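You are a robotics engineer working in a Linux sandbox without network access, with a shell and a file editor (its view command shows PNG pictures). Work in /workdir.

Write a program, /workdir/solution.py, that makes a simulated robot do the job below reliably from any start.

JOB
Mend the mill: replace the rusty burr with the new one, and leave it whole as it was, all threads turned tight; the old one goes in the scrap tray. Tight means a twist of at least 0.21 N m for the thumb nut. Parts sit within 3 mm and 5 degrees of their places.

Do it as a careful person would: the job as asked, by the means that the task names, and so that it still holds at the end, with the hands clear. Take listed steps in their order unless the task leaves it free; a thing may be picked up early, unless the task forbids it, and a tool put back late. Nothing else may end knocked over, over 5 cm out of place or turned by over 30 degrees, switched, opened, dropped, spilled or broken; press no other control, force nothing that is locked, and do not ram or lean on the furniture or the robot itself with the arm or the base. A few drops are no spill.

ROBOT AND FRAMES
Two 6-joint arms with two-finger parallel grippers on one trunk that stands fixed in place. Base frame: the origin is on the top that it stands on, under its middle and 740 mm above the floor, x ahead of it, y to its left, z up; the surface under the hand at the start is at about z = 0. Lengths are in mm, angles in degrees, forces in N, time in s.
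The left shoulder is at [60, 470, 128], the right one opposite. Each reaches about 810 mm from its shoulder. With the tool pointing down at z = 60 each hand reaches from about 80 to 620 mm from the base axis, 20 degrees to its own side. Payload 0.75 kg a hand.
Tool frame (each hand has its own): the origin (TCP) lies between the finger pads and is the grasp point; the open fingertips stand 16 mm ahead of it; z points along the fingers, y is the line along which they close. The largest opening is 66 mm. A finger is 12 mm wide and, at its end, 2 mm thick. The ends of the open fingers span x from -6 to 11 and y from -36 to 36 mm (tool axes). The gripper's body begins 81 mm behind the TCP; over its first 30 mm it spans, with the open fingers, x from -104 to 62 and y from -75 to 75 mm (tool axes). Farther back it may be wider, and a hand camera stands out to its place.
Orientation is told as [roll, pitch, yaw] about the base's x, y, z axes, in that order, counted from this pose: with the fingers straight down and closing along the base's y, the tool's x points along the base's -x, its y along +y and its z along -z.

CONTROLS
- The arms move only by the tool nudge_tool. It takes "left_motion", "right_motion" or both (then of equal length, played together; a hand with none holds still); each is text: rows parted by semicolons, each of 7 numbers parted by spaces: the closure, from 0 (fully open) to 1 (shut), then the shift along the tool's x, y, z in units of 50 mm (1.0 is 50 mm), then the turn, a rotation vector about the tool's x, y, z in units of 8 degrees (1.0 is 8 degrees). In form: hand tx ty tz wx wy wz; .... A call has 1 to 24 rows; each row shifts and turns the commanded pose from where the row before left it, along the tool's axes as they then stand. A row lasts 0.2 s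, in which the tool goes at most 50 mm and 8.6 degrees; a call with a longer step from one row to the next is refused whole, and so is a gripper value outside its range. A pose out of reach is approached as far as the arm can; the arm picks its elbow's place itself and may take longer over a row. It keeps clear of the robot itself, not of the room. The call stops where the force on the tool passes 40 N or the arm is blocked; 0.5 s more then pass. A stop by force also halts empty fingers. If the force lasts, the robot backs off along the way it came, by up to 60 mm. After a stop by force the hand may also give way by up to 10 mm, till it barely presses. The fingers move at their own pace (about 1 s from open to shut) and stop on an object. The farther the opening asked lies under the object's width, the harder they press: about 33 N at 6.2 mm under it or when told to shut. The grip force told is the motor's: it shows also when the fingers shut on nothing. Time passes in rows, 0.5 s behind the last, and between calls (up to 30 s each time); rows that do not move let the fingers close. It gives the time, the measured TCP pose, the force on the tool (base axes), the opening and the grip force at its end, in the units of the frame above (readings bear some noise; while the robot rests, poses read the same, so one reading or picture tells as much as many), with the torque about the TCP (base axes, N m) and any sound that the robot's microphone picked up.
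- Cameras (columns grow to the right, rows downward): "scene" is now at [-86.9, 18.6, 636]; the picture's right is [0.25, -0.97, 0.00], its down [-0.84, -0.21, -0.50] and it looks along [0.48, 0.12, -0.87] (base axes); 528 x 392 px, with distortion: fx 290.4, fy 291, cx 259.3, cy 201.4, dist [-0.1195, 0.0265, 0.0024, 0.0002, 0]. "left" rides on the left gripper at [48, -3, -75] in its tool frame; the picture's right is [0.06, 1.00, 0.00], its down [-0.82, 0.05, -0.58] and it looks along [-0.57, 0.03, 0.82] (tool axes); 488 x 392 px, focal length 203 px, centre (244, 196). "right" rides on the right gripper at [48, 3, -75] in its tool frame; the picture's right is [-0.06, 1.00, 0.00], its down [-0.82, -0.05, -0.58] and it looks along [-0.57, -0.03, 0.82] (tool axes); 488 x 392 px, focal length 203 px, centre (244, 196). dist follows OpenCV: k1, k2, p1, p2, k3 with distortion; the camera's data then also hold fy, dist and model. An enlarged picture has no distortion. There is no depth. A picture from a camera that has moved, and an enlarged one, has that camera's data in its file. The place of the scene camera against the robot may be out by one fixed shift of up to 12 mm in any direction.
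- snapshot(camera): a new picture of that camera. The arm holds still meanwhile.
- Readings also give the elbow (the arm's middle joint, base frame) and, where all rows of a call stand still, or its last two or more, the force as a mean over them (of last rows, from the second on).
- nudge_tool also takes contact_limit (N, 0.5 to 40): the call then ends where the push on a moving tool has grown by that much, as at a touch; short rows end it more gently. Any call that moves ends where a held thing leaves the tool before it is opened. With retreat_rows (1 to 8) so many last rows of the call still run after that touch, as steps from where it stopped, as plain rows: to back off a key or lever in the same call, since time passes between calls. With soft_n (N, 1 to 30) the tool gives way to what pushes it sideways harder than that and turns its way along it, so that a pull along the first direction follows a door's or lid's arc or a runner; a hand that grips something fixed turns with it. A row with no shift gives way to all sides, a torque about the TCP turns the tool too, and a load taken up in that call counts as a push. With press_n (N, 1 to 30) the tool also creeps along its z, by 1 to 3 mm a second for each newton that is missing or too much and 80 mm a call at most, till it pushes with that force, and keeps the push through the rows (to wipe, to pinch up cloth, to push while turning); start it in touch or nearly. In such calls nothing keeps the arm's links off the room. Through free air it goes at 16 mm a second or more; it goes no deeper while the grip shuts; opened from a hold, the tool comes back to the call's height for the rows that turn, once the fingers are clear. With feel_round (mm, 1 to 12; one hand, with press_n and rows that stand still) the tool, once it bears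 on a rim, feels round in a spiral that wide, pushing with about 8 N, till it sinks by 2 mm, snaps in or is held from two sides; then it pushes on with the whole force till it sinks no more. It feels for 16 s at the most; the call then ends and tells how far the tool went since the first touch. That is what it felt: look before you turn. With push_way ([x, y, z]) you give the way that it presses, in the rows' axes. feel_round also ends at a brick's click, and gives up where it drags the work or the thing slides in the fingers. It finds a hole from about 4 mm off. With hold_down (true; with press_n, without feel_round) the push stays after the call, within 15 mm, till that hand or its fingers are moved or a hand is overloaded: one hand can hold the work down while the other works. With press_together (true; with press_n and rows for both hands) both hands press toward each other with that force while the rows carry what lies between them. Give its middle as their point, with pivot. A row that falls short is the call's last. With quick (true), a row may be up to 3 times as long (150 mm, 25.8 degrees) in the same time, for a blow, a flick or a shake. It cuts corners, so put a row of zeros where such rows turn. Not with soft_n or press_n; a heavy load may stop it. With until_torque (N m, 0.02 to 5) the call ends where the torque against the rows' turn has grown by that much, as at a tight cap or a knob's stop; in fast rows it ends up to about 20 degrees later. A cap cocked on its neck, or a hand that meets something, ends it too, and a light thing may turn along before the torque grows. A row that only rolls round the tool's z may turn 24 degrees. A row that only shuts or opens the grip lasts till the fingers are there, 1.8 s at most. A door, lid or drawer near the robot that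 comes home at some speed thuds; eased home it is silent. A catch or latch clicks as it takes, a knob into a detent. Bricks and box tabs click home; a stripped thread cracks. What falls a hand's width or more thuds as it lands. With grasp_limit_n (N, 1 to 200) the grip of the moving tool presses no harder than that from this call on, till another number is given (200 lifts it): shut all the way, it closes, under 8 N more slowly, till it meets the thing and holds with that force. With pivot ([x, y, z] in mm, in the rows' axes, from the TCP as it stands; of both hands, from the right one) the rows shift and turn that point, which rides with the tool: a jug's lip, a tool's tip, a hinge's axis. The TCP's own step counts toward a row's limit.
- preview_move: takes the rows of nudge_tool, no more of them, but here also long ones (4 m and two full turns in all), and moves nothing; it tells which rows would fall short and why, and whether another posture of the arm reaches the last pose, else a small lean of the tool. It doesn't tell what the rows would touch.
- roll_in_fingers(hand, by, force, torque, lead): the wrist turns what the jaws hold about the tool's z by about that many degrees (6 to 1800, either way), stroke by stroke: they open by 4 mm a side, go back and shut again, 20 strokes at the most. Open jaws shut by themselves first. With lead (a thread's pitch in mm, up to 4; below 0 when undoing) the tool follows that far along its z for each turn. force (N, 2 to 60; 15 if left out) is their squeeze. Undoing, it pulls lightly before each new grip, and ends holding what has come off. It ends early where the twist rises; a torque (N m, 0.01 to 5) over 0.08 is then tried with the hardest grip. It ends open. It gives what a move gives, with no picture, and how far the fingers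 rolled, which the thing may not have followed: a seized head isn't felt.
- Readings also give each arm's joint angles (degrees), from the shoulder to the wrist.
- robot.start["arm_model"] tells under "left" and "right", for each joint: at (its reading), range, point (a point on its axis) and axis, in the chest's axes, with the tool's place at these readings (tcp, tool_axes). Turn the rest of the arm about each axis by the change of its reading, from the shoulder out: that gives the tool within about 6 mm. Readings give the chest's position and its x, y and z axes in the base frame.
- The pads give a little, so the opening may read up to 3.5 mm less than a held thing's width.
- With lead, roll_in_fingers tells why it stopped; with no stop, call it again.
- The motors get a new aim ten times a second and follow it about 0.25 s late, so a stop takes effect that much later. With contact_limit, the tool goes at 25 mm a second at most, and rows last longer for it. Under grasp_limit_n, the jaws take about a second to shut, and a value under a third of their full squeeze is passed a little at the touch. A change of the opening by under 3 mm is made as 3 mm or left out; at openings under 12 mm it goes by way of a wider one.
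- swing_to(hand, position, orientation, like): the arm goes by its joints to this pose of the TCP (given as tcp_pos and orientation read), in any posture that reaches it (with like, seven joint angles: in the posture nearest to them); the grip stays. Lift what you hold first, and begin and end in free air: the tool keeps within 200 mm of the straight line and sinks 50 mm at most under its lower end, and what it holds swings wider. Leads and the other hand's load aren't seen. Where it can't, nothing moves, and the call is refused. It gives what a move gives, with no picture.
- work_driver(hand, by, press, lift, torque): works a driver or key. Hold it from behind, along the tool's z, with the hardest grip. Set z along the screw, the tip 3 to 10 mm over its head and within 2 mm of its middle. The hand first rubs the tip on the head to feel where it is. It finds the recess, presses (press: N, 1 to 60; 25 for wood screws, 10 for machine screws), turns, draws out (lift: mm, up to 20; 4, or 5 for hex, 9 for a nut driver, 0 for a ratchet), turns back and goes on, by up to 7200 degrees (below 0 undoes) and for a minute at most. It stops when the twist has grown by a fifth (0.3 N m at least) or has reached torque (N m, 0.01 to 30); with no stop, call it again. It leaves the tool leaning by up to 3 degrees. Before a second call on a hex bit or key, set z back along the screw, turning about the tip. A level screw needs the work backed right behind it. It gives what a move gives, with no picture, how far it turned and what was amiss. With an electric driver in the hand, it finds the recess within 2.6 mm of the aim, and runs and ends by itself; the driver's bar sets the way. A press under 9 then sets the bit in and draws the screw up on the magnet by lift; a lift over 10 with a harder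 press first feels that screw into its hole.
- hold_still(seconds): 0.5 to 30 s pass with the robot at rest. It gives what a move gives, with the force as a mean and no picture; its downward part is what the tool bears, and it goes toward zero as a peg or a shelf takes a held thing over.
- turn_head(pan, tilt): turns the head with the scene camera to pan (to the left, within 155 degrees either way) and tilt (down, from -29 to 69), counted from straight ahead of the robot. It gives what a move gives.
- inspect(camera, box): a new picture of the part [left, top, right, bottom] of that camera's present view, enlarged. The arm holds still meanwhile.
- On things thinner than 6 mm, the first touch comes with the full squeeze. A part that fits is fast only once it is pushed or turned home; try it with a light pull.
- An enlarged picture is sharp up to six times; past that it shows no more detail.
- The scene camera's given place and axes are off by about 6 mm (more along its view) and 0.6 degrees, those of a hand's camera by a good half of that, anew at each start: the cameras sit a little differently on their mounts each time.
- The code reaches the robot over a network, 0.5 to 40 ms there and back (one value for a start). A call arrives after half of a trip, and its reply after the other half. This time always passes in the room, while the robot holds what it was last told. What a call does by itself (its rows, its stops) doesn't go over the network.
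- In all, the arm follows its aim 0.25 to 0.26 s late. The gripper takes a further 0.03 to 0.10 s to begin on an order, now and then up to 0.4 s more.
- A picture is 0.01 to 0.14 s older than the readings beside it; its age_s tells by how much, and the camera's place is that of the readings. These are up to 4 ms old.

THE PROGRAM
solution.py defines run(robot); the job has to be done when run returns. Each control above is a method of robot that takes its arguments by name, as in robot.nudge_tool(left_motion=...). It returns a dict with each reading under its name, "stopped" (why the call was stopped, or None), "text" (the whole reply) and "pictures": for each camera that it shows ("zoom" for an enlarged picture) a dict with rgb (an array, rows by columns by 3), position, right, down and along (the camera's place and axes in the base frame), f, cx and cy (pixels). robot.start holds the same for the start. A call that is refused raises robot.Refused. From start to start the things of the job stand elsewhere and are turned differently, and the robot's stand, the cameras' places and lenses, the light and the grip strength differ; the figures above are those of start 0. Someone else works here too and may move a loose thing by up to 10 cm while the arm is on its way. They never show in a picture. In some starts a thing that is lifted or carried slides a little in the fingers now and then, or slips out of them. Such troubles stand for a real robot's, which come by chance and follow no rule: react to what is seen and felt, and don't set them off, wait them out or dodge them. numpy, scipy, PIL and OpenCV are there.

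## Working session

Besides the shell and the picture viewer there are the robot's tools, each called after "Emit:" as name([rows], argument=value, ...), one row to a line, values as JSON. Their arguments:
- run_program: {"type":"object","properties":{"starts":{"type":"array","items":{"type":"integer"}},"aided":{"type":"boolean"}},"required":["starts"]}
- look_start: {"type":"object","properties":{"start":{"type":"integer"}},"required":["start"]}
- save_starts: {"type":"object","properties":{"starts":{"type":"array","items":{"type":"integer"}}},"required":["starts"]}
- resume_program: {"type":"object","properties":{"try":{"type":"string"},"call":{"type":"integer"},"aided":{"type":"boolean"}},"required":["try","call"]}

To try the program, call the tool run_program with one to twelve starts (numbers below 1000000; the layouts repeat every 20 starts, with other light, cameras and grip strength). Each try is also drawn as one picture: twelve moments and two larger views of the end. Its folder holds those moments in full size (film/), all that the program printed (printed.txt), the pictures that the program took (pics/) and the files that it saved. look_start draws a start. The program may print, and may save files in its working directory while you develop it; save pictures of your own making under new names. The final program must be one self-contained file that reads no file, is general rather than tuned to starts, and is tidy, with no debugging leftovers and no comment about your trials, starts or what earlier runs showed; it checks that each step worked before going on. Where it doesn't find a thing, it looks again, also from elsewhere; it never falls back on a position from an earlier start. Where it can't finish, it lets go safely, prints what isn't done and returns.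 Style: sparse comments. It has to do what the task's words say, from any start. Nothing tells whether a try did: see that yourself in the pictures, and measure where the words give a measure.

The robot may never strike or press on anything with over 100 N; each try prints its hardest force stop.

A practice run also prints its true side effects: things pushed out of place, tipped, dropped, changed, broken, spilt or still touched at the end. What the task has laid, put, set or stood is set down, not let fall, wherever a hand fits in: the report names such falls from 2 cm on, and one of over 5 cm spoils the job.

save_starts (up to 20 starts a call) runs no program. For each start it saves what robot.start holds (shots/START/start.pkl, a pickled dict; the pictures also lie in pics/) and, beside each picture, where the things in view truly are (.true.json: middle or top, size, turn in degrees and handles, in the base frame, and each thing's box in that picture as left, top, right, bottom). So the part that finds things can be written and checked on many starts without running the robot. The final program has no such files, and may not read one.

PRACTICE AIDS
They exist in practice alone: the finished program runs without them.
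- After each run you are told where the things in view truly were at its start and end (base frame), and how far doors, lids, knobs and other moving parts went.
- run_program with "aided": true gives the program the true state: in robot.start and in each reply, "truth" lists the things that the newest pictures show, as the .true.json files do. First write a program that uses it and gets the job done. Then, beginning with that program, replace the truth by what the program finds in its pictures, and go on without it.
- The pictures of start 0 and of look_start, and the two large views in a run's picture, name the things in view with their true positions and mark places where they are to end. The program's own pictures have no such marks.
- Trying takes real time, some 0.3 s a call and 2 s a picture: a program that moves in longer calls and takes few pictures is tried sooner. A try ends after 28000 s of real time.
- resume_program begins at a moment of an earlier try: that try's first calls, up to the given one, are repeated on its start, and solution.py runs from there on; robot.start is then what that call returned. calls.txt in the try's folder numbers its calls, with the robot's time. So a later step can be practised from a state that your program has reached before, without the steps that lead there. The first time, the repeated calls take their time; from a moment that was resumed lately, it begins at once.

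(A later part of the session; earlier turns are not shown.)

```bash
cd /workdir && cat src/e_table.py src/d_arm.py src/dev.py exp/common.py exp/main.py
```

```text
# ---------------------------------------------------------------- the table, seen from above

class Map:
    """A picture laid flat at a height: where the table is bare, and what stands out on it."""

    CELL = 3.0

    def __init__(self, pic, z=0.0):
        self.xy = np.stack(np.meshgrid(np.arange(-200, 700, self.CELL), np.arange(-800, 800, self.CELL),
                                       indexing='ij'), -1)
        uv = pic.project(np.dstack([self.xy, np.full(self.xy.shape[:2], z)])).astype(np.float32)
        self.seen = pic.inside(uv) & (cv2.remap(pic.rgb.max(2), uv, None, cv2.INTER_NEAREST) > 0)
        rgb = cv2.remap(pic.img, uv, None, cv2.INTER_LINEAR)
        self.hue, self.colour, self.light = shades(rgb / white_of(rgb[self.seen]))
        steep = cv2.morphologyEx(self.light, cv2.MORPH_GRADIENT, np.ones((3, 3)))
        self.bare = self.seen & (self.colour < 0.16) & (self.light > 0.5) & (steep < 0.09)
        self.room = self.depth(self.bare)
        self.top = self.depth(self.depth(self.room < 45) < 45 + 150) > 150

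    def depth(self, mask):
        """How far each cell lies inside the mask."""
        return np.minimum(cv2.distanceTransform(mask.astype(np.uint8), cv2.DIST_L2, 5), 999) * self.CELL

    def cell(self, p):
        index = np.round((np.asarray(p)[:2] - self.xy[0, 0]) / self.CELL).astype(int)
        return tuple(np.clip(index, 0, np.array(self.seen.shape) - 1))

    def tinted(self, tint):
        return self.seen & tinted((self.hue, self.colour, self.light), tint)

    def tray(self):
        mask = cv2.morphologyEx(self.tinted(RED).astype(np.uint8), cv2.MORPH_CLOSE, np.ones((5, 5)))
        count, label, stats, _ = cv2.connectedComponentsWithStats(mask)
        for k in np.flatnonzero(stats[:, cv2.CC_STAT_AREA] * self.CELL ** 2 > 7000):
            centre, size, yaw = cv2.minAreaRect(self.xy[label == k].astype(np.float32))
            if abs(max(size) - 122) < 18 and abs(min(size) - 102) < 18:
                return upright(*centre, 0, yaw + 90 * (size[0] < size[1]))
        return None

    def blobs(self, tint, radius):
        """Scores and places, best first, where a patch of that tint and size stands out."""
        mask = self.tinted(tint) & (self.room < 6)
        half = int(2 * radius / self.CELL)
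        r = np.hypot(*np.mgrid[-half:half + 1, -half:half + 1]) * self.CELL / radius
        inner, outer = r < 0.9, (r > 1.4) & (r < 2)
        score = cv2.filter2D(mask.astype(np.float32), -1, inner / inner.sum())
        score -= cv2.filter2D((mask | (self.light < 0.3)).astype(np.float32), -1, 1.2 * outer / outer.sum())
        found = []
        while score.max() > 0.1 and len(found) < 40:
            peak = np.unravel_index(score.argmax(), score.shape)
            found.append((float(score[peak]), self.xy[peak]))
            cv2.circle(score, (int(peak[1]), int(peak[0])), half, 0, -1)
        return found


# ---------------------------------------------------------------- arms

WRIST = 200.0


class Chain:
    """Kinematics of one arm, from the model that the robot gives."""

    def __init__(self, start, hand):
        model = start['arm_model'][hand]
        chest = frame(np.array(start['chest axes'], float).T, start['chest position'])
        self.used = [i for i, axis in enumerate(model['axis']) if np.any(axis)]
        self.at, self.range, point, axis = (np.array(model[k], float)[self.used]
                                            for k in ('at', 'range', 'point', 'axis'))
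        # The left arm is a mirror image of the right; its joints are counted like the right one's.
        self.sense = np.where([True, False, False, True, False, True], np.sign(axis[0, 2]), 1)
        self.at, self.range = self.at * self.sense, np.sort(self.range * self.sense[:, None])
        self.point, self.axis = apply(chest, point), unit(axis * self.sense[:, None]) @ chest[:3, :3].T
        axes = Rotation.from_matrix(np.array(model['tool_axes'], float).T).as_matrix()
        self.home = chest @ frame(axes, model['tcp'])

    def forward(self, q):
        """The tool's pose, its Jacobian and the joints' places."""
        T, joints = np.eye(4), []
        for R, axis, point in zip(turn(self.axis * (q - self.at)[:, None]), self.axis, self.point):
            joints.append((T[:3, :3] @ axis, apply(T, point)))
            T = T @ frame(R, point - R @ point)
        T = T @ self.home
        axis, point = np.array(joints).transpose(1, 0, 2)
        return T, np.c_[np.radians(np.cross(axis, T[:3, 3] - point)), axis].T, point

    def inverse(self, goal, q):
        weight = np.array([1, 1, 1, 4, 4, 4.0])
        for _ in range(40):
            T, J, _ = self.forward(q)
            miss, J = gap(T, goal) * weight, J * weight[:, None]
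            if np.abs(miss).max() < 0.01:
                return q
            step = np.linalg.solve(J.T @ J + 0.02 * np.eye(6), J.T @ miss)
            q = q + step * min(1, 20 / np.abs(step).max())
        return None


class Arm:
    """One arm. Poses given to it are true poses; it allows for its joints' offsets, sag and friction."""

    def __init__(self, robot, hand):
        self.robot, self.hand = robot, hand
        self.chain = Chain(robot.start, hand)
        self.shoulder = self.chain.point[1]
        self.offsets, self.base, self.closure, self.views = np.zeros(6), np.eye(4), 0.0, []
        self.lag = np.c_[np.zeros(6), [0.15, 0.42, 0.42, 0.15, 0.25, 0.15]]
        self.doubt = np.tile(np.diag([0.7, 0.08]) ** 2, (6, 1, 1))
        self.fingers = Thing('fingers', None, np.eye(4), self)
        self.update(robot.start)
        self.rest()
        self.begin_descent()
        self.view = Picture(robot.start['pictures'][hand])
        self.mount = inv(self.read) @ self.view.T

    def update(self, reply):
        self.state = {k: v for k, v in reply.items() if k != 'pictures'}
        R = Rotation.from_euler('xyz', reply[self.hand + '_orientation'], degrees=True).as_matrix()
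        self.read = frame(R @ DOWN, reply[self.hand + '_tcp_pos'])
        q = np.array(reply[self.hand + '_joint angles'], float)[self.chain.used] * self.chain.sense
        exact = self.chain.inverse(self.read, q)
        self.q = q if exact is None else exact
        self.true = self.base @ self.chain.forward(self.q + self.offsets)[0]
        self.width = reply[self.hand + '_gripper_width']
        self.fingers.shape = finger_bulk(self.width)
        self.force = np.array(reply[self.hand + '_contact_force'])
        self.twist = float(np.array(reply[self.hand + '_ft_torque']) @ self.read[:3, 2])
        show(self)  #DEV

    def pose(self):
        return self.true

    def rest(self):
        """After a call that chose its own end, the command stands where the arm is."""
        self.aim, self.goal, self.side = self.read, self.true, np.zeros(6)

    def azimuth(self, p):
        return bearing(p[:2] - self.shoulder[:2])

    def joints_for(self, T, near=None):
        """Joint readings at which the tool is truly at T, or None."""
        T = inv(self.base) @ T
        if near is None:
            near = np.array([self.azimuth(apply(T, [0, 0, -200])), 0, 90, 0, 80, 0])
            near[5] = wrap(near[0] - bearing(T[:3, 1]) + 90)
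        q = self.chain.inverse(T, near + self.offsets)
        return None if q is None else q - self.offsets

    def reaches(self, *poses, margin=4):
        low, high = np.maximum(self.chain.range[:, 0], [-180, -180, 22, -85, 8, -180]), self.chain.range[:, 1]
        for T in poses:
            q = self.joints_for(T)
            if q is None or (q < low + margin).any() or (q > high - margin).any() or q[3] > 85:
                return False
        return True

    def forearm(self, T):
        joints = apply(self.base, self.chain.forward(self.joints_for(T) + self.offsets)[2])
        return np.linspace(joints[2], joints[4], 14)

    def send(self, aims, **options):
        """Plays a row for each commanded pose; tells whether all of them were played."""
        rows = []
        for T in aims:
            start, d = self.aim, gap(self.aim, T)
            rolled = norm(np.cross(d[3:], T[:3, 2])) < 0.01
            n = int(max(norm(d[:3]) / 49, norm(d[3:]) / (24.01 if rolled else 8.5))) + 1
            for k in range(n):
                last, self.aim = self.aim, moved(start, d * (k + 1) / n)
                step = inv(last) @ self.aim
                rows.append([self.closure, *step[:3, 3] / 50, *rotvec(step[:3, :3]) / 8])
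        for first in range(0, len(rows), 24):
            text = '; '.join(' '.join('%.5f' % v for v in row) for row in rows[first:first + 24])
            try:
                self.update(self.robot.nudge_tool(**{self.hand + '_motion': text}, **options))
            except self.robot.Refused as refusal:
                raise Trouble('a move was refused: %s' % refusal)
            if self.state['stopped']:
                self.rest()
                return False
            if 'out of reach' in self.state['text']:
                self.rest()
                self.aim = self.chain.forward(self.q + self.lag[:, 0])[0]
                self.doubt[:, 0, 0] += 0.5 ** 2
                raise Trouble('the %s arm fell short' % self.hand)
        return True

    def move(self, *poses, step=35.0, free=True):
        """Goes through the poses on straight lines. A free move also teaches it the joints' lag."""
        aims, last, q, side = [], self.true, self.q, self.side
        for end in poses:
            d = gap(last, end)
            rows = max(norm(d[:3]) / step, norm(d[3:]) / min(5.5, 1 + step / 4))
            n = int(np.ceil(1.5 * rows)) if rows > 1 else 1
            for t in np.arange(1, n + 1) / n:
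                ahead = self.joints_for(moved(last, d * t * t * (3 - 2 * t)), q)
                if ahead is None:
                    raise Trouble('a pose is out of reach')
                side, q = np.where(np.abs(ahead - q) > 0.015, np.sign(ahead - q), side), ahead
                aims.append(self.chain.forward(q + self.lag[:, 0] + self.lag[:, 1] * side)[0])
            last = end
        self.goal, self.side = last, side
        self.doubt[:, 0, 0] += 0.03 ** 2 + (0.01 * np.abs(q - self.q).max()) ** 2
        if not self.send(aims + aims[-1:]):
            raise (Slip if 'left the tool' in self.state['stopped'] else Trouble)(self.state['stopped'])
        log('   miss', self.miss(), 'lag', self.lag.T.ravel(), free)  #DEV
        if norm(self.miss()) > 25:
            raise Trouble('the %s arm did not get there' % self.hand)
        for lag, doubt, way, short in zip(self.lag, self.doubt, side, q - self.q) if free else ():
            h = np.array([1, way])
            gain = doubt @ h / (h @ doubt @ h + 0.07 ** 2)
            lag[:] = np.clip(lag + gain * short, [-3, 0.03], [3, 0.9])
            doubt -= np.outer(gain, h @ doubt)

    def miss(self):
        return gap(self.goal, self.true)

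    def arrived(self, within):
        miss = self.miss()
        return max(norm(miss[:2]), abs(miss[2]) / 2, norm(miss[3:])) < within

    def settle(self, T, within=0.8, tries=4, step=10.0):
        """Moves to T and trims till the tool rests that near to it."""
        for _ in range(tries):
            self.move(T, step=step)
            if self.arrived(within):
                break

    def swung(self, T, d):
        """T with the tool shifted sideways by the wrist alone, which has less friction than the arm."""
        shift = T[:3, :3].T @ np.r_[d, -(d @ T[:2, 2]) / min(T[2, 2], -0.5)] * np.degrees(1) / WRIST
        return jog(T, np.array([0, 0, 0, -shift[1], shift[0], 0]), -WRIST)

    def begin_descent(self):
        self.trim, self.slack = np.zeros(2), None

    def sink(self, T, centre=False):
        """One step of a steady descent. Returns how far the tool is held up beyond its usual lag."""
        drop = self.goal[2, 3] - T[2, 3]
        self.move(self.swung(T, self.trim), step=6, free=False)
        short = self.miss()[2]
        self.slack = np.clip(short, 1, 3.5) if self.slack is None else min(short, self.slack + 0.08 * abs(drop))
        if centre and short - self.slack < 1:
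            self.trim = np.clip(self.trim - 0.7 * gap(T, self.true)[:2], -2.5, 2.5)
        return short - self.slack

    def stir(self, radius, rock):
        """Feels round in a spiral. Returns how far the tool is then still held up."""
        T, t = self.goal, np.arange(1, 23) / 22
        circle = np.c_[np.cos(19 * t), np.sin(19 * t)] * radius * (0.25 + 0.75 * t[:, None])
        poses = [self.swung(T, d) @ upright(yaw=a) for d, a in zip(circle, rock * np.sin(28 * t))]
        self.move(*poses, T, step=10, free=False)
        return self.miss()[2] - self.slack

    def roll(self, by, advance=0.0, rate=23.9, **options):
        """Turns about the tool's z while it goes on along it."""
        n, start = int(np.ceil(abs(by) / rate)), self.aim
        self.goal = self.goal @ upright(0, 0, advance, by)
        return self.send([start @ upright(0, 0, advance * t, by * t) for t in np.arange(1, n + 1) / n], **options)

    def grip(self, width, **options):
        self.closure = float(np.clip(1 - width / 66, 0, 1))
        self.send([self.aim] * 2, **options)

    def feel(self):
        self.update(self.robot.hold_still(seconds=0.5))
        return self.twist

    def look(self, at=None, zoom=1.0):
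        T = self.view.T = self.true @ self.mount
        if at is None:
            return Picture(self.robot.snapshot(camera=self.hand)['pictures'][self.hand], T, self.view.white)
        reply = self.robot.inspect(camera=self.hand, box=self.view.box_round(at, zoom))
        return Picture(reply['pictures']['zoom'], T, self.view.white)

    def find_mount(self):
        """Measures where the camera sits from the dark fingers against the light table."""
        pic = self.look(apply(self.true, [0, 0, 0]), 2)
        grey = pic.img.max(2, keepdims=True)
        dark = np.percentile(grey, 15)
        pic.img = np.repeat(np.clip(grey, dark + 35, dark + 150), 3, 2)
        tips, along = Thing('fingertips', finger_edges(self.width), self.true), pic.T[:3, 2]
        best = (0.0, self.true)
        for depth in range(-12, 13, 3):
            tips.T = moved(self.true, depth * along)
            shift, _ = pic.best_shift(pic.outline([tips]), 35)
            tips.T = moved(tips.T, pic.T[:3, :2] @ shift * 98 / pic.f)
            fit([pic], {tips: [4, 4, 4, 0.3, 0.3, 0.3]}, [tips], widths=(5, 3, 2, 1.2))
            best = max(best, (share(tips), tips.T), key=lambda b: b[0])
        tips.T = best[1]
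        note('mount', [pic], [tips], best[0], (inv(best[1]) @ pic.T)[:3, 3])  #DEV
        if best[0] > 0.78:
            self.mount = inv(best[1]) @ pic.T
        return best[0] > 0.78

    def learn(self, seen, information, anchor, height):
        """Adds a view of the anchor, seen at another pose than its own, and fits the joints' offsets anew."""
        known = np.linalg.inv(np.linalg.inv(information) + np.diag([0.5, 0.5, 0.5, 0.15, 0.15, 0.2]) ** 2)
        self.views.append((self.q, inv(self.true) @ seen, np.linalg.cholesky(known).T))
        pivot = upright(z=height)

        def base(v):
            return upright(*anchor[:2, 3] + v[6:8], v[8]) @ upright(yaw=v[9]) @ upright(*-anchor[:2, 3])

        def misses(v):
            out = [v / [1.2, 0.6, 0.8, 2.5, 2, 3, 12, 12, 1.0, 2]]
            for q, relative, weight in self.views:
                T = base(v) @ self.chain.forward(q + v[:6])[0] @ relative
                out.append(weight @ gap(np.eye(4), inv(anchor @ pivot) @ T @ pivot))
            return np.concatenate(out)

        v = least_squares(misses, np.zeros(10), loss='soft_l1', f_scale=3).x
        self.offsets, self.base = v[:6], base(v)
        self.update(self.state)
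        self.goal = self.true
        log('learn', self.hand, v, misses(v)[10:].round(1))  #DEV


class Head:
    """The scene camera."""

    def __init__(self, robot):
        self.robot, self.error = robot, np.eye(4)
        self.view = Picture(robot.start['pictures']['scene'])

    def look(self, at=None, zoom=1.0):
        if at is None:
            pic = self.view = Picture(self.robot.snapshot(camera='scene')['pictures']['scene'])
        else:
            reply = self.robot.inspect(camera='scene', box=self.view.box_round(at, zoom))
            pic = Picture(reply['pictures']['zoom'], None, self.view.white)
        pic.T = self.error @ pic.T
        return pic
import pickle, base64, time, zlib
np.set_printoptions(precision=2, suppress=True, linewidth=220)
DEV = dict(n=0, calls=0, truth=None, save=True, t0=time.time())
def log(*a):
    with open('log.txt', 'a') as f:
        f.write('[%d] ' % DEV['calls'] + ' '.join(('%.2f' % x) if isinstance(x, (float, np.floating)) else str(x) for x in a) + '\n')
def show(arm):
    r, h = arm.state, arm.hand
    log('   .', h[0], r['time_s'], arm.true[:3, 3], np.array(r[h + '_orientation']), 'F', arm.force, 'tw %.2f' % arm.twist, 'w', arm.width, r[h + '_gripper_force'], *[l[:230] for l in r['text'].split('\n') if l and not l.startswith(('left_', 'right_', 'chest', 'head', 'time', 'left joints', 'right joints'))])
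def overlay(pic, things, others=()):
    im = pic.rgb[:, :, ::-1].copy()
    if things:
        for row in pic.outline(things, others):
            u, v = np.round(row[4:6]).astype(int)
            im[v:v + 2, u:u + 2] = [(255, 0, 255), (0, 255, 0), (255, 255, 0), (0, 0, 255), (255, 0, 0), (0, 128, 255), (255, 255, 255), (128, 0, 255)][int(row[0]) % 8]
    return im
def note(tag, pics, things, *a, others=()):
    DEV['n'] += 1
    log('NOTE', DEV['n'], tag, *a)
    if not DEV['save']: return
    for k, pic in enumerate(pics):
        cv2.imwrite('n%03d_%d_%s.jpg' % (DEV['n'], k, tag.replace(' ', '_')), overlay(pic, things, others))
    rec = dict(tag=tag, pics=[dict(jpg=cv2.imencode('.jpg', p.rgb, [1, 96])[1], f=p.f, c=p.c, T=p.T, white=p.white) for p in pics], things=[(t.name, t.pose()) for t in things], others=[(t.name, t.pose()) for t in others],
               width=[(t.on.width, t.pose()) for t in others if t.name == 'fingers'], truth=DEV['truth'])
    pickle.dump(rec, open('n%03d.pkl' % DEV['n'], 'wb'))
def truth(name):
    for t in DEV['truth'] or []:
        if t['name'] == name: return t
def tlog(*things):
    for th in things:
        t = truth({'hopper': 'bean hopper', 'crank': 'mill crank', 'mill': 'coffee mill'}.get(th.name, th.name))
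        if t: log('TRUTH', th.name, t['centre'], t['yaw'], t['tilt'], 'mill', (truth('coffee mill') or {}).get('centre'))
class Spy:
    def __init__(s, robot, start=None):
        s.robot, s.start, s.Refused = robot, start or robot.start, robot.Refused
        DEV['truth'] = robot.start.get('truth')
    def __getattr__(s, name):
        def call(**kw):
            r = getattr(s.robot, name)(**kw)
            DEV['calls'] += 1
            if r.get('truth'): DEV['truth'] = r['truth']
            return r
        return call
class Pk(pickle.Pickler):
    def persistent_id(s, o):
        if isinstance(o, Spy): return 'robot'
        if isinstance(o, type) and o.__name__ in globals() and globals()[o.__name__] is o: return 'cls ' + o.__name__
        if o is ANY_YAW: return 'cls ANY_YAW'
        if isinstance(o, Shape):
            for k, v in globals().items():
                if v is o: return 'cls ' + k
def checkpoint(job, tag):
    import io
    for v in [a.view for a in job.arms] + [job.head.view]: v.maps = {}; v.img = None
    m = job.map
    if m is not None: m.hue = m.colour = m.light = None; m.xy = m.xy.astype(np.float32)
    b = io.BytesIO(); Pk(b).dump((job, DEV['calls'], DEV['n']))
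    open('ck_%s.bin' % tag.replace(' ', '_'), 'wb').write(zlib.compress(b.getvalue(), 1))
    if DEV.get('start') is None:
        DEV['start'] = 1; pickle.dump(job.robot.start, open('start.pkl', 'wb'))
    log('CHECKPOINT', tag, 'real %.0f' % (time.time() - DEV['t0']))
def restore(robot):
    import io
    start, blob = pickle.loads(zlib.decompress(base64.b64decode(STATE)))
    spy = Spy(robot, start)
    class U(pickle.Unpickler):
        def persistent_load(s, pid): return spy if pid == 'robot' else globals()[pid[4:]]
    job, DEV['calls'], DEV['n'] = U(io.BytesIO(zlib.decompress(blob))).load()
    for v in [a.view for a in job.arms] + [job.head.view]: v.white = white_of(v.rgb.reshape(-1, 3).astype(np.float32))
    return job
_run=run
def run(robot):
    if 'STATE' in globals():
        j=restore(robot); j.mend(); j.finish()
    else: _run(Spy(robot))
```

```bash
cd /workdir && cat src/a_geom.py src/b_shapes.py src/c_vision.py
```

```text
"""Replaces the rusty burr of a coffee mill with the new one and puts the mill together again."""
from itertools import product

import cv2
import numpy as np
from scipy.optimize import least_squares
from scipy.spatial.transform import Rotation

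DOWN = np.diag([-1.0, 1.0, -1.0])
UP = np.array([0.0, 0.0, 1.0])


class Trouble(Exception):
    """A step that could not be done."""


class Slip(Trouble):
    """A part is not where it should be, in the fingers or out of them."""


class Stuck(Trouble):
    """A part does not move along the shaft."""


class Awkward(Trouble):
    """A part needs another grip than the one that was chosen."""


class Astray(Trouble):
    """The mill or the tray has been moved."""


# ---------------------------------------------------------------- geometry (mm, degrees)

def frame(R=None, p=(0, 0, 0)):
    T = np.eye(4)
    if R is not None:
        T[:3, :3] = R
    T[:3, 3] = p
    return T


def inv(T):
    return frame(T[:3, :3].T, -T[:3, :3].T @ T[:3, 3])


def apply(T, P):
    return np.asarray(P, float) @ T[:3, :3].T + T[:3, 3]


def turn(v):
    return Rotation.from_rotvec(v, degrees=True).as_matrix()


def rotvec(R):
    return Rotation.from_matrix(R).as_rotvec(degrees=True)


def unit(v):
    v = np.asarray(v, float)
    return v / np.maximum(np.linalg.norm(v, axis=-1, keepdims=True), 1e-9)


def norm(v):
    return float(np.linalg.norm(v))


def wrap(angle):
    return (angle + 180) % 360 - 180


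def bearing(v):
    return float(np.degrees(np.arctan2(v[1], v[0])))


def upright(x=0.0, y=0.0, z=0.0, yaw=0.0):
    return frame(turn([0, 0, yaw]), [x, y, z])


def tilt(T):
    return float(np.degrees(np.arccos(np.clip(T[2, 2], -1, 1))))


def hand_at(p, yaw, pitch=0.0):
    """Tool pose with the fingers down, leaning forward along the yaw by pitch."""
    return frame(turn([0, 0, yaw]) @ turn([0, -pitch, 0]) @ DOWN, p)


def gap(A, B):
    """Shift and turn from A to B, in the outer frame's axes."""
    return np.r_[B[:3, 3] - A[:3, 3], rotvec(B[:3, :3] @ A[:3, :3].T)]


def moved(T, d):
    d = np.r_[d, np.zeros(6 - len(d))]
    return frame(turn(d[3:]) @ T[:3, :3], T[:3, 3] + d[:3])


def raised(T, dz):
    return moved(T, [0, 0, dz])


def erect(T, height=0.0):
    """T set upright about the point at that height on its z."""
    return upright(*apply(T, [0, 0, height]) - [0, 0, height], bearing(T[:3, 0]))


def jog(T, d, height=0.0):
    """T shifted and turned in its own axes, about the point at that height on its z."""
    R, pivot = turn(d[3:]), np.array([0, 0, height])
    return T @ frame(R, d[:3] + pivot - R @ pivot)


class Shape:
    """A body as a turned profile and boxes, with the edges that show in a picture."""

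    def __init__(self, profile=(), boxes=(), circles=(), sides=(), lines=(), rods=(), mid=0.0, from_below=()):
        self.profile, self.boxes, self.mid = profile, boxes, mid
        self.circles, self.sides, self.lines, self.rods = circles, sides, lines, rods
        self.from_below = from_below or circles

    def edges(self, eye, scale):
        """Rows of point and tangent, about five pixels apart."""
        out = [np.zeros((0, 6))]

        def line(a, b):
            n = int(np.clip(norm(b - a) * scale / 5, 2, 80))
            out.append(np.c_[a + (np.arange(n)[:, None] + 0.5) / n * (b - a), np.tile(unit(b - a), (n, 1))])

        for r, z, *centre in self.circles if eye[2] > 0 else self.from_below:
            n = int(np.clip(2 * np.pi * r * scale / 5, 16, 200))
            c, s = np.cos(np.arange(n) * 2 * np.pi / n), np.sin(np.arange(n) * 2 * np.pi / n)
            out.append(np.c_[r * c + sum(centre), r * s, np.full(n, z), -s, c, np.zeros(n)])
        for r0, z0, r1, z1, *centre in self.sides:
            axis = np.array([sum(centre), 0.0])
            q = (r0 + (r1 - r0) * (eye[2] - z0) / (z1 - z0)) / max(norm(eye[:2] - axis), 1e-6)
            for sign in (-1, 1) if abs(q) < 0.98 else ():
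                a = np.radians(bearing(eye[:2] - axis)) + sign * np.arccos(q)
                u = np.array([np.cos(a), np.sin(a)])
                line(np.r_[axis + r0 * u, z0], np.r_[axis + r1 * u, z1])
        for a, b in self.lines:
            line(np.array(a, float), np.array(b, float))
        for a, b, r, n1, n2 in self.rods:
            n = unit(np.cross(b - a, a - eye))
            n *= np.sign(n @ (n1 + n2))
            if min(n @ n1, n @ n2) > 0:
                line(a + r * n, b + r * n)
        return np.vstack(out)

    def hides(self, eye, P):
        d = P - eye
        end = 1 - 1.2 / np.linalg.norm(d, axis=1)
        d = np.where(np.abs(d) < 1e-9, 1e-9, d)
        hit = np.zeros(len(P), bool)
        for (r0, z0), (r1, z1) in zip(self.profile[:-1], self.profile[1:]):
            if z0 == z1:
                t = (z0 - eye[2]) / d[:, 2]
                r = np.hypot(eye[0] + t * d[:, 0], eye[1] + t * d[:, 1])
                hit |= (t > 0) & (t < end) & (r > min(r0, r1)) & (r < max(r0, r1))
                continue
            slope = (r1 - r0) / (z1 - z0)
            r = r0 + slope * (eye[2] - z0)
            a = d[:, 0] ** 2 + d[:, 1] ** 2 - (slope * d[:, 2]) ** 2 + 1e-12
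            b = d[:, :2] @ eye[:2] - slope * d[:, 2] * r
            disc = b * b - a * (eye[:2] @ eye[:2] - r * r)
            for sign in (-1, 1):
                t = (-b + sign * np.sqrt(np.abs(disc))) / a
                z = eye[2] + t * d[:, 2]
                hit |= (disc > 0) & (t > 0) & (t < end) & (z > min(z0, z1)) & (z < max(z0, z1))
        for low, high in self.boxes:
            ta, tb = (np.array(low) - eye) / d, (np.array(high) - eye) / d
            t0, t1 = np.minimum(ta, tb).max(1), np.maximum(ta, tb).min(1)
            hit |= (t0 < t1) & (t0 > 0) & (t0 < end)
        return hit

    def distance(self, P):
        """How near the nearest of the points comes to the body."""
        out = [np.maximum(np.array(low) - P, P - high).max(1) for low, high in self.boxes]
        if self.profile:
            r, z = np.array(self.profile).T
            out.append(np.max([np.hypot(P[:, 0], P[:, 1]) - r.max(), z.min() - P[:, 2], P[:, 2] - z.max()], 0))
        return float(np.min(out))

    def extent(self, T):
        """The lowest and the highest z of the body at that pose."""
        z = [apply(T, corners(box))[:, 2] for box in self.boxes]
        z += [T[2, 3] + T[2, 2] * h + np.array([-r, r]) * norm(T[2, :2]) for r, h in self.profile]
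        return float(np.concatenate(z).min()), float(np.concatenate(z).max())


def corners(box):
    return np.array(list(product(*zip(*box))), float)


def slab(half, z0, z1, r):
    """The rounded long edges of a square plate."""
    rods, h = [], half - r
    for k in range(4):
        R = turn([0, 0, 90 * k])
        for z, up in ((z1 - r, 1), (z0 + r, -1)):
            rods.append((R @ [h, 3 - h, z], R @ [h, h - 3, z], r, R[:, 0], np.array([0, 0, up])))
    return rods


def square(half, z, half_y=None):
    c = [(sx * half, sy * (half_y or half), z) for sx, sy in ((1, 1), (-1, 1), (-1, -1), (1, -1))]
    return list(zip(c, c[1:] + c[:1]))


def finger_edges(width):
    lines = []
    for side in (-1, 1):
        a, b, c, d, e = ([x, side * (width / 2 - 0.13 + y), z] for x, y, z in
                         ((14.3, 15.9, -15), (8.9, 1.5, 15), (8.9, 0, 15), (-1.1, 0, 15), (-19.4, 5.2, -35)))
        lines += [(a, b), (c, d), (d, e)]
    return Shape(lines=lines)


def finger_bulk(width):
    boxes, y = [], width / 2 - 0.8
    for x0, x1, thick, z0, z1 in ((-5, 11.5, 7.5, 6, 16), (-9, 13.5, 13, -4, 6), (-13, 15, 18, -15, -4),
                                  (-21, 19, 28, -35, -15), (-32, 24, 50, -70, -35)):
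        boxes += [((x0, y, z0), (x1, y + thick, z1)), ((x0, -y - thick, z0), (x1, -y, z1))]
    return Shape(boxes=boxes)



def box_edges(box):
    return [(a, b) for step in (4, 2, 1) for k, (a, b) in enumerate(zip(corners(box), corners(box)[step:]))
            if not k & step]


HUB, BAR = ((-10.3, -10.3, 0), (10.3, 10.3, 10)), ((10.3, -5.9, 0), (88, 5.9, 5))
MILL = Shape(profile=[(31.5, 93), (31.5, 97), (29, 97), (29, 93), (12, 93), (12, 97), (5, 97)],
             boxes=[((-74, -74, 0), (74, 74, 9)), ((-57, -57, 0), (57, 57, 86)), ((-62, -62, 86), (62, 62, 92))],
             circles=[(31.5, 97), (31.5, 93), (29, 97), (29, 93), (12, 97)],
             rods=slab(75, 0, 10, 3) + slab(63, 85, 93, 3), mid=90)
SHAFT = Shape(profile=[(5, 97), (5, 178), (2.9, 178), (2.9, 197), (1.9, 198), (0, 198)],
              boxes=[((-3.3, -3.3, 178), (3.3, 3.3, 187.8))], circles=[(5, 178), (1.9, 198)],
              sides=[(5, 100, 5, 178), (2.85, 189, 2.85, 196.5)],
              lines=box_edges(((-3.5, -3.5, 178), (3.5, 3.5, 188))), mid=170)
BURR = Shape(profile=[(7.4, 0), (18.4, 0), (18.4, 14.5), (10.8, 28), (5.45, 28), (5.45, 2.1), (7.4, 0)],
             circles=[(18.5, 0.2), (10.8, 28), (5.45, 28)], from_below=[(17.9, 0), (7.4, 0), (5.45, 2.1), (10.8, 28)],
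             sides=[(18.4, 1, 18.4, 14), (18.4, 14.5, 10.8, 28)], mid=14)
RING = Shape(profile=[(21, 0), (27, 0), (27, 32), (25.5, 34), (15.3, 34), (15.3, 28), (21, 0)],
             circles=[(27, 32), (25.5, 34), (15.3, 34), (27, 0)], sides=[(27, 1, 27, 32)], mid=25)
HOPPER = Shape(profile=[(28, 8), (28, 0), (30.6, 0), (30.6, 8), (52, 37), (52, 51), (49, 51), (49, 37),
                        (30.5, 8.1), (19, 8.1)],
               circles=[(52, 51), (49, 51), (52, 37), (49, 37), (30.5, 8.1), (19, 8.1), (30.6, 0), (30.6, 8)],
               sides=[(52, 37, 52, 51), (30.6, 8, 52, 37), (30.6, 0, 30.6, 8)], mid=35)
CRANK = Shape(boxes=[HUB, BAR, ((73, -9, 12), (91, 9, 34))], circles=[(12.9, 31.6, 82.3)],
              lines=box_edges(HUB) + box_edges(BAR)[:4] + square(3.75, 10),
              sides=[(5.6, 6, 12.9, 20.3, 82.3), (12.9, 20.3, 12.9, 31.6, 82.3)], mid=5)
NUT = Shape(profile=[(3.2, 0), (8, 0), (8, 5), (13.9, 5), (13.9, 16), (3.2, 16), (3.2, 0)],
            circles=[(13.9, 16), (3.2, 16), (13.9, 5), (8, 0), (3.2, 0)],
            sides=[(13.9, 5, 13.9, 16), (8, 0, 8, 5)], mid=12)
TRAY = Shape(boxes=[((-60, y, 0), (60, y + 2, 23)) for y in (-50, 48)]
             + [((x, -50, 0), (x + 2, 50, 23)) for x in (-60, 58)],
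             lines=[((-48, y, 24), (48, y, 24)) for y in (-50, 50)] + [((x, -38, 24), (x, 38, 24)) for x in (-60, 60)],
             mid=24)
PAGE = [(0, -210, 0), (0, 210, 0), (134, 210, 265), (134, -210, 265)]
LEAFLET_OUTLINE = Shape(lines=list(zip(PAGE, PAGE[1:] + PAGE[:1])), mid=130)
LEAFLET = Shape(boxes=[((27 * k - 20, -220, 0), (195, 220, 53 * k + 53)) for k in range(5)])
MAST = Shape(profile=[(45, 0), (45, 700)])
ARM_BASE = Shape(profile=[(118, 0), (118, 150)])
HAND_BODY = np.array([*product((-104, -62, -20, 20, 62), (-75, -38, 0, 38, 75), (-81, -111)),
                      *product((-45, 0, 45), (-45, 0, 45), (-150, -200))], float)


# ---------------------------------------------------------------- vision

# A tint is a range of hue, of saturation and of brightness, against the table's white.
STEEL = (-180, 180), (0, 0.22), (0.2, 0.85)
BRASS = (28, 62), (0.35, 2), (0.25, 9)
RUST = (5, 32), (0.35, 2), (0.15, 0.9)
IRON = (-180, 180), (0, 0.3), (0, 0.45)
RED = (-14, 14), (0.4, 2), (0.3, 9)


def white_of(pixels):
    light = pixels.min(1)
    return np.median(pixels[light >= np.percentile(light, 65)], 0)


def shades(rgb):
    hue, colour, light = cv2.split(cv2.cvtColor(rgb.astype(np.float32), cv2.COLOR_RGB2HSV))
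    return wrap(hue), colour, light


def tinted(values, tint):
    return np.all([(low <= value) & (value <= high) for value, (low, high) in zip(values, tint)], 0)


class Thing:
    """A shape with its pose on another thing, in a hand or in the room."""

    def __init__(self, name, shape, T, on=None):
        self.name, self.shape, self.T, self.on = name, shape, T, on
        self.matches = np.zeros(0)

    def pose(self):
        return self.T if self.on is None else self.on.pose() @ self.T

    def put_on(self, on):
        self.T = self.pose() if on is None else inv(on.pose()) @ self.pose()
        self.on = on


class Picture:
    def __init__(self, data, T=None, white=None):
        self.rgb = data['rgb']
        self.h, self.w = self.rgb.shape[:2]
        self.f, self.c = data['f'], np.array([data['cx'], data['cy']]) - 0.5
        if data.get('dist') is not None:
            K = np.array([[self.f, 0, self.c[0]], [0, data.get('fy', self.f), self.c[1]], [0, 0, 1]])
            plain = np.array([[self.f, 0, self.c[0]], [0, self.f, self.c[1]], [0, 0, 1]])
            self.rgb = cv2.undistort(self.rgb, K, np.array(data['dist'], float), None, plain)
        axes = np.array([data['right'], data['down'], data['along']], float).T
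        self.T = frame(Rotation.from_matrix(axes).as_matrix(), data['position']) if T is None else T
        self.img = cv2.GaussianBlur(self.rgb.astype(np.float32), (0, 0), 0.8)
        self.white = white_of(self.img.reshape(-1, 3)) if white is None else white
        self.maps = {}

    def project(self, P):
        P = (np.asarray(P, float) - self.T[:3, 3]) @ self.T[:3, :3]
        return self.c + self.f * P[..., :2] / np.maximum(P[..., 2:], 1.0)

    def ray(self, uv):
        return self.T[:3, :3] @ unit(np.r_[uv - self.c, self.f])

    def on_level(self, uv, z):
        d = self.ray(uv)
        return self.T[:3, 3] + d * (z - self.T[2, 3]) / min(d[2], -1e-3)

    def inside(self, uv, margin=3):
        return (uv > margin).all(-1) & (uv < [self.w - 1 - margin, self.h - 1 - margin]).all(-1)

    def box_round(self, P, zoom):
        half = np.array([self.w, self.h]) / zoom / 2
        uv = np.clip(self.project(P), half, [self.w, self.h] - half)
        return [int(round(v)) for v in (*(uv - half), *(uv + half))]

    def outline(self, things, others=()):
        """Rows of thing number, point on the thing, pixel and edge normal for the edges in view."""
        bodies = [(t.shape, t.pose()) for t in (*things, *(o for o in others if o not in things))]
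        out = []
        for i, (shape, T) in enumerate(bodies[:len(things)]):
            eye = apply(inv(T), self.T[:3, 3])
            E = shape.edges(eye, self.f / max(norm(eye - [0, 0, shape.mid]), 60))
            E = E[self.inside(self.project(apply(T, E[:, :3])))]
            for other, To in bodies:
                E = E[~other.hides(apply(inv(To), self.T[:3, 3]), apply(inv(To) @ T, E[:, :3]))]
            E = E[np.sort(np.unique(self.project(apply(T, E[:, :3])) // 4 @ [1, 1000], return_index=True)[1])]
            uv = self.project(apply(T, E[:, :3]))
            along = unit(self.project(apply(T, E[:, :3] + 0.1 * E[:, 3:])) - uv)
            out.append(np.c_[np.full(len(E), i), E[:, :3], uv, along[:, 1], -along[:, 0]])
        return np.vstack(out)

    def likeness(self, part, others):
        """How sure the part's last fit is: by its edges, the colour within them and how much of it shows."""
        S = self.outline([part], others)
        if len(S) < 12:
            return 0.0
        uv, n = S[:, 4:6], S[:, 6:8]
        inward = n * np.sign(((self.project(apply(part.pose(), part.centre)) - uv) * n).sum(1, keepdims=True))
        within = cv2.remap(self.img, np.float32([uv + 3 * inward, uv + 7 * inward]), None, cv2.INTER_LINEAR)
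        colour, shows = tinted(shades(within / self.white), part.tint[:2]).mean(), len(S) / len(self.outline([part]))
        DEV['cs'] = colour, shows, share(part)  #DEV
        return share(part) * min(1, 0.4 + colour) * min(1, 0.3 + shows)

    def edges_across(self, S, reach):
        """Places and strengths of the edges met along each outline point's normal."""
        s = np.arange(-reach - 1, reach + 2, dtype=np.float32)
        uv, n, colour = S[:, None, 4:6], S[:, None, 6:8], 0
        for aside in (-1.5, 0, 1.5):
            xy = (uv + aside * n[..., ::-1] * [-1, 1] + s[None, :, None] * n).astype(np.float32)
            colour = colour + cv2.remap(self.img, xy[..., 0], xy[..., 1], cv2.INTER_LINEAR,
                                        borderMode=cv2.BORDER_REPLICATE) / 3
        g = np.linalg.norm(colour[:, 2:] - colour[:, :-2], axis=2) / 2
        a, b, c = g[:, :-2], g[:, 1:-1], g[:, 2:]
        peak = (b > a) & (b >= c)
        at = s[2:-2] + np.where(peak, 0.5 * (a - c) / np.minimum(a - 2 * b + c, -1e-6), 0)
        return at, np.where(peak, b ** 2 / (b ** 2 + 16), 0)

    def edge_maps(self, blur):
        if blur not in self.maps:
            gx, gy = (cv2.Sobel(self.img, cv2.CV_32F, i, 1 - i) / 8 for i in (1, 0))
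            xx, xy, yy = (gx * gx).sum(2), (gx * gy).sum(2), (gy * gy).sum(2)
            self.maps[blur] = []
            for a in np.arange(12) * np.pi / 6:
                m = np.maximum((np.cos(a) * (xx - yy) + 2 * np.sin(a) * xy) / (xx + yy + 25), 0) ** 2
                m = cv2.dilate(m.astype(np.float32), np.ones((3, 3)))
                self.maps[blur].append(cv2.GaussianBlur(m, (0, 0), blur))
        return self.maps[blur]

    def best_shift(self, S, reach, blur=1.5):
        """The shift in pixels that lays the outline best on the picture's edges, and its score."""
        if len(S) < 12:
            return np.zeros(2), 0.0
        S, size = S[::1 + len(S) // 400], 2 * reach + 1
        maps = [cv2.copyMakeBorder(m, *[reach] * 4, cv2.BORDER_CONSTANT, value=0.1) for m in self.edge_maps(blur)]
        total = np.zeros((size, size), np.float32)
        bins = np.round(np.arctan2(S[:, 7], S[:, 6]) * 12 / np.pi).astype(int) % 12
        for (u, v), b in zip(np.round(S[:, 4:6]).astype(int), bins):
            total += maps[b][v:v + size, u:u + size]
        v, u = np.unravel_index(total.argmax(), total.shape)
        return np.array([u - reach, v - reach], float), float(total.max()) / len(S)


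def seek(pic, root, things, guesses, reach, others=(), level=True, blur=1.5):
    """Poses of root, best first, from sliding each guess over the picture.

    A level search keeps the guess's height; otherwise it is swung about the camera.
    """
    kept, found = root.T, []
    base = np.eye(4) if root.on is None else root.on.pose()
    for T in guesses:
        for span in (reach, 5):
            root.T = inv(base) @ T
            shift, score = pic.best_shift(pic.outline(things, others), span, blur)
            middle = apply(T, [0, 0, root.shape.mid])
            uv = pic.project(middle)
            if level:
                T = moved(T, pic.on_level(uv + shift, middle[2]) - middle)
            else:
                R = turn(np.degrees(np.cross(pic.ray(uv), pic.ray(uv + shift))))
                T = frame(R, pic.T[:3, 3] - R @ pic.T[:3, 3]) @ T
        found.append((score, T))
    root.T = kept
    return sorted(found, key=lambda f: -f[0])


def fit(pics, free, things, others=(), widths=(4, 2.5, 1.5, 1.0)):
    """Moves the free things (each with its spread in shift and turn) till the edges of things match.

    Returns the information matrix of the motion; each thing keeps how well its edge points matched.
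    """
    start = {t: t.T for t in free}
    spread = np.concatenate([np.array(s, float) for s in free.values()])
    used = np.flatnonzero(spread)

    def place(x):
        d = np.zeros(len(spread))
        d[used] = x
        for t, step in zip(free, d.reshape(-1, 6)):
            t.T = jog(start[t], step, t.shape.mid)

    def offsets(x):
        place(x)
        poses, out = np.array([t.pose() for t in things]), []
        for pic, S in views:
            T = poses[S[:, 0].astype(int)]
            P = np.einsum('nij,nj->ni', T[:, :3, :3], S[:, 1:4]) + T[:, :3, 3]
            out.append(((pic.project(P) - S[:, 4:6]) * S[:, 6:8]).sum(1))
        return np.concatenate(out)

    x, prior = np.zeros(len(used)), np.diag(spread[used] ** -2.0)
    for width in widths:
        views = [(pic, S) for pic in pics for S in [pic.outline(things, others)] if len(S)]
        if not views:
            for t in things:
                t.matches = np.zeros(0)
            return prior
        met = [pic.edges_across(S, int(3 * width + 2)) for pic, S in views]
        at, strength = (np.vstack([m[k] for m in met]) for k in (0, 1))
        J = np.array([offsets(x + e) for e in 1e-3 * np.eye(len(x))]).T / 1e-3
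        d = np.zeros(len(at))
        for _ in range(5):
            like = strength * np.exp(-0.5 * ((at - d[:, None]) / width) ** 2)
            total = like.sum(1) + 1e-9
            weighted = J.T * total / (total + 0.15) / (4 * width ** 2)
            H = weighted @ J + prior
            step = np.linalg.solve(H, weighted @ ((like * at).sum(1) / total - d) - prior @ x)
            x, d = x + step, d + J @ step
        place(x)
    owner = np.concatenate([S[:, 0] for _, S in views])
    for i, t in enumerate(things):
        t.matches = like.max(1)[owner == i]
    return H


def refine(pics, free, things, others=(), widths=(4, 2.5, 1.5, 1.0)):
    """Like fit, but also from nearer and farther off, as edges that lie close together can be mixed up."""
    root, results = next(iter(free)), []
    base = np.eye(4) if root.on is None else root.on.pose()
    eye = apply(inv(base), pics[0].T[:3, 3])

    def attempt(poses, depth, widths):
        for thing, T in zip(free, poses):
            thing.T = T
        root.T = moved(root.T, depth * (apply(root.T, [0, 0, root.shape.mid]) - eye))
        information = fit(pics, free, things, others, widths)
        results.append((share(*things), [t.T for t in free], [t.matches for t in things], information))

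    start = [t.T for t in free]
    attempt(start, 0, widths)
    for poses, depth in [(start, 0)] + [(results[0][1], depth) for depth in (-0.018, 0.018, -0.036, 0.036)]:
        attempt(poses, depth, (1.5, 1, 1))
    _, poses, matches, information = max(results, key=lambda result: result[0])
    for thing, T in zip(free, poses):
        thing.T = T
    for thing, found in zip(things, matches):
        thing.matches = found
    return information


def share(*things):
    """The share of these things' edges that their last fit found."""
    matches = np.concatenate([t.matches for t in things])
    return float(matches.sum() / (len(matches) + 8))
```

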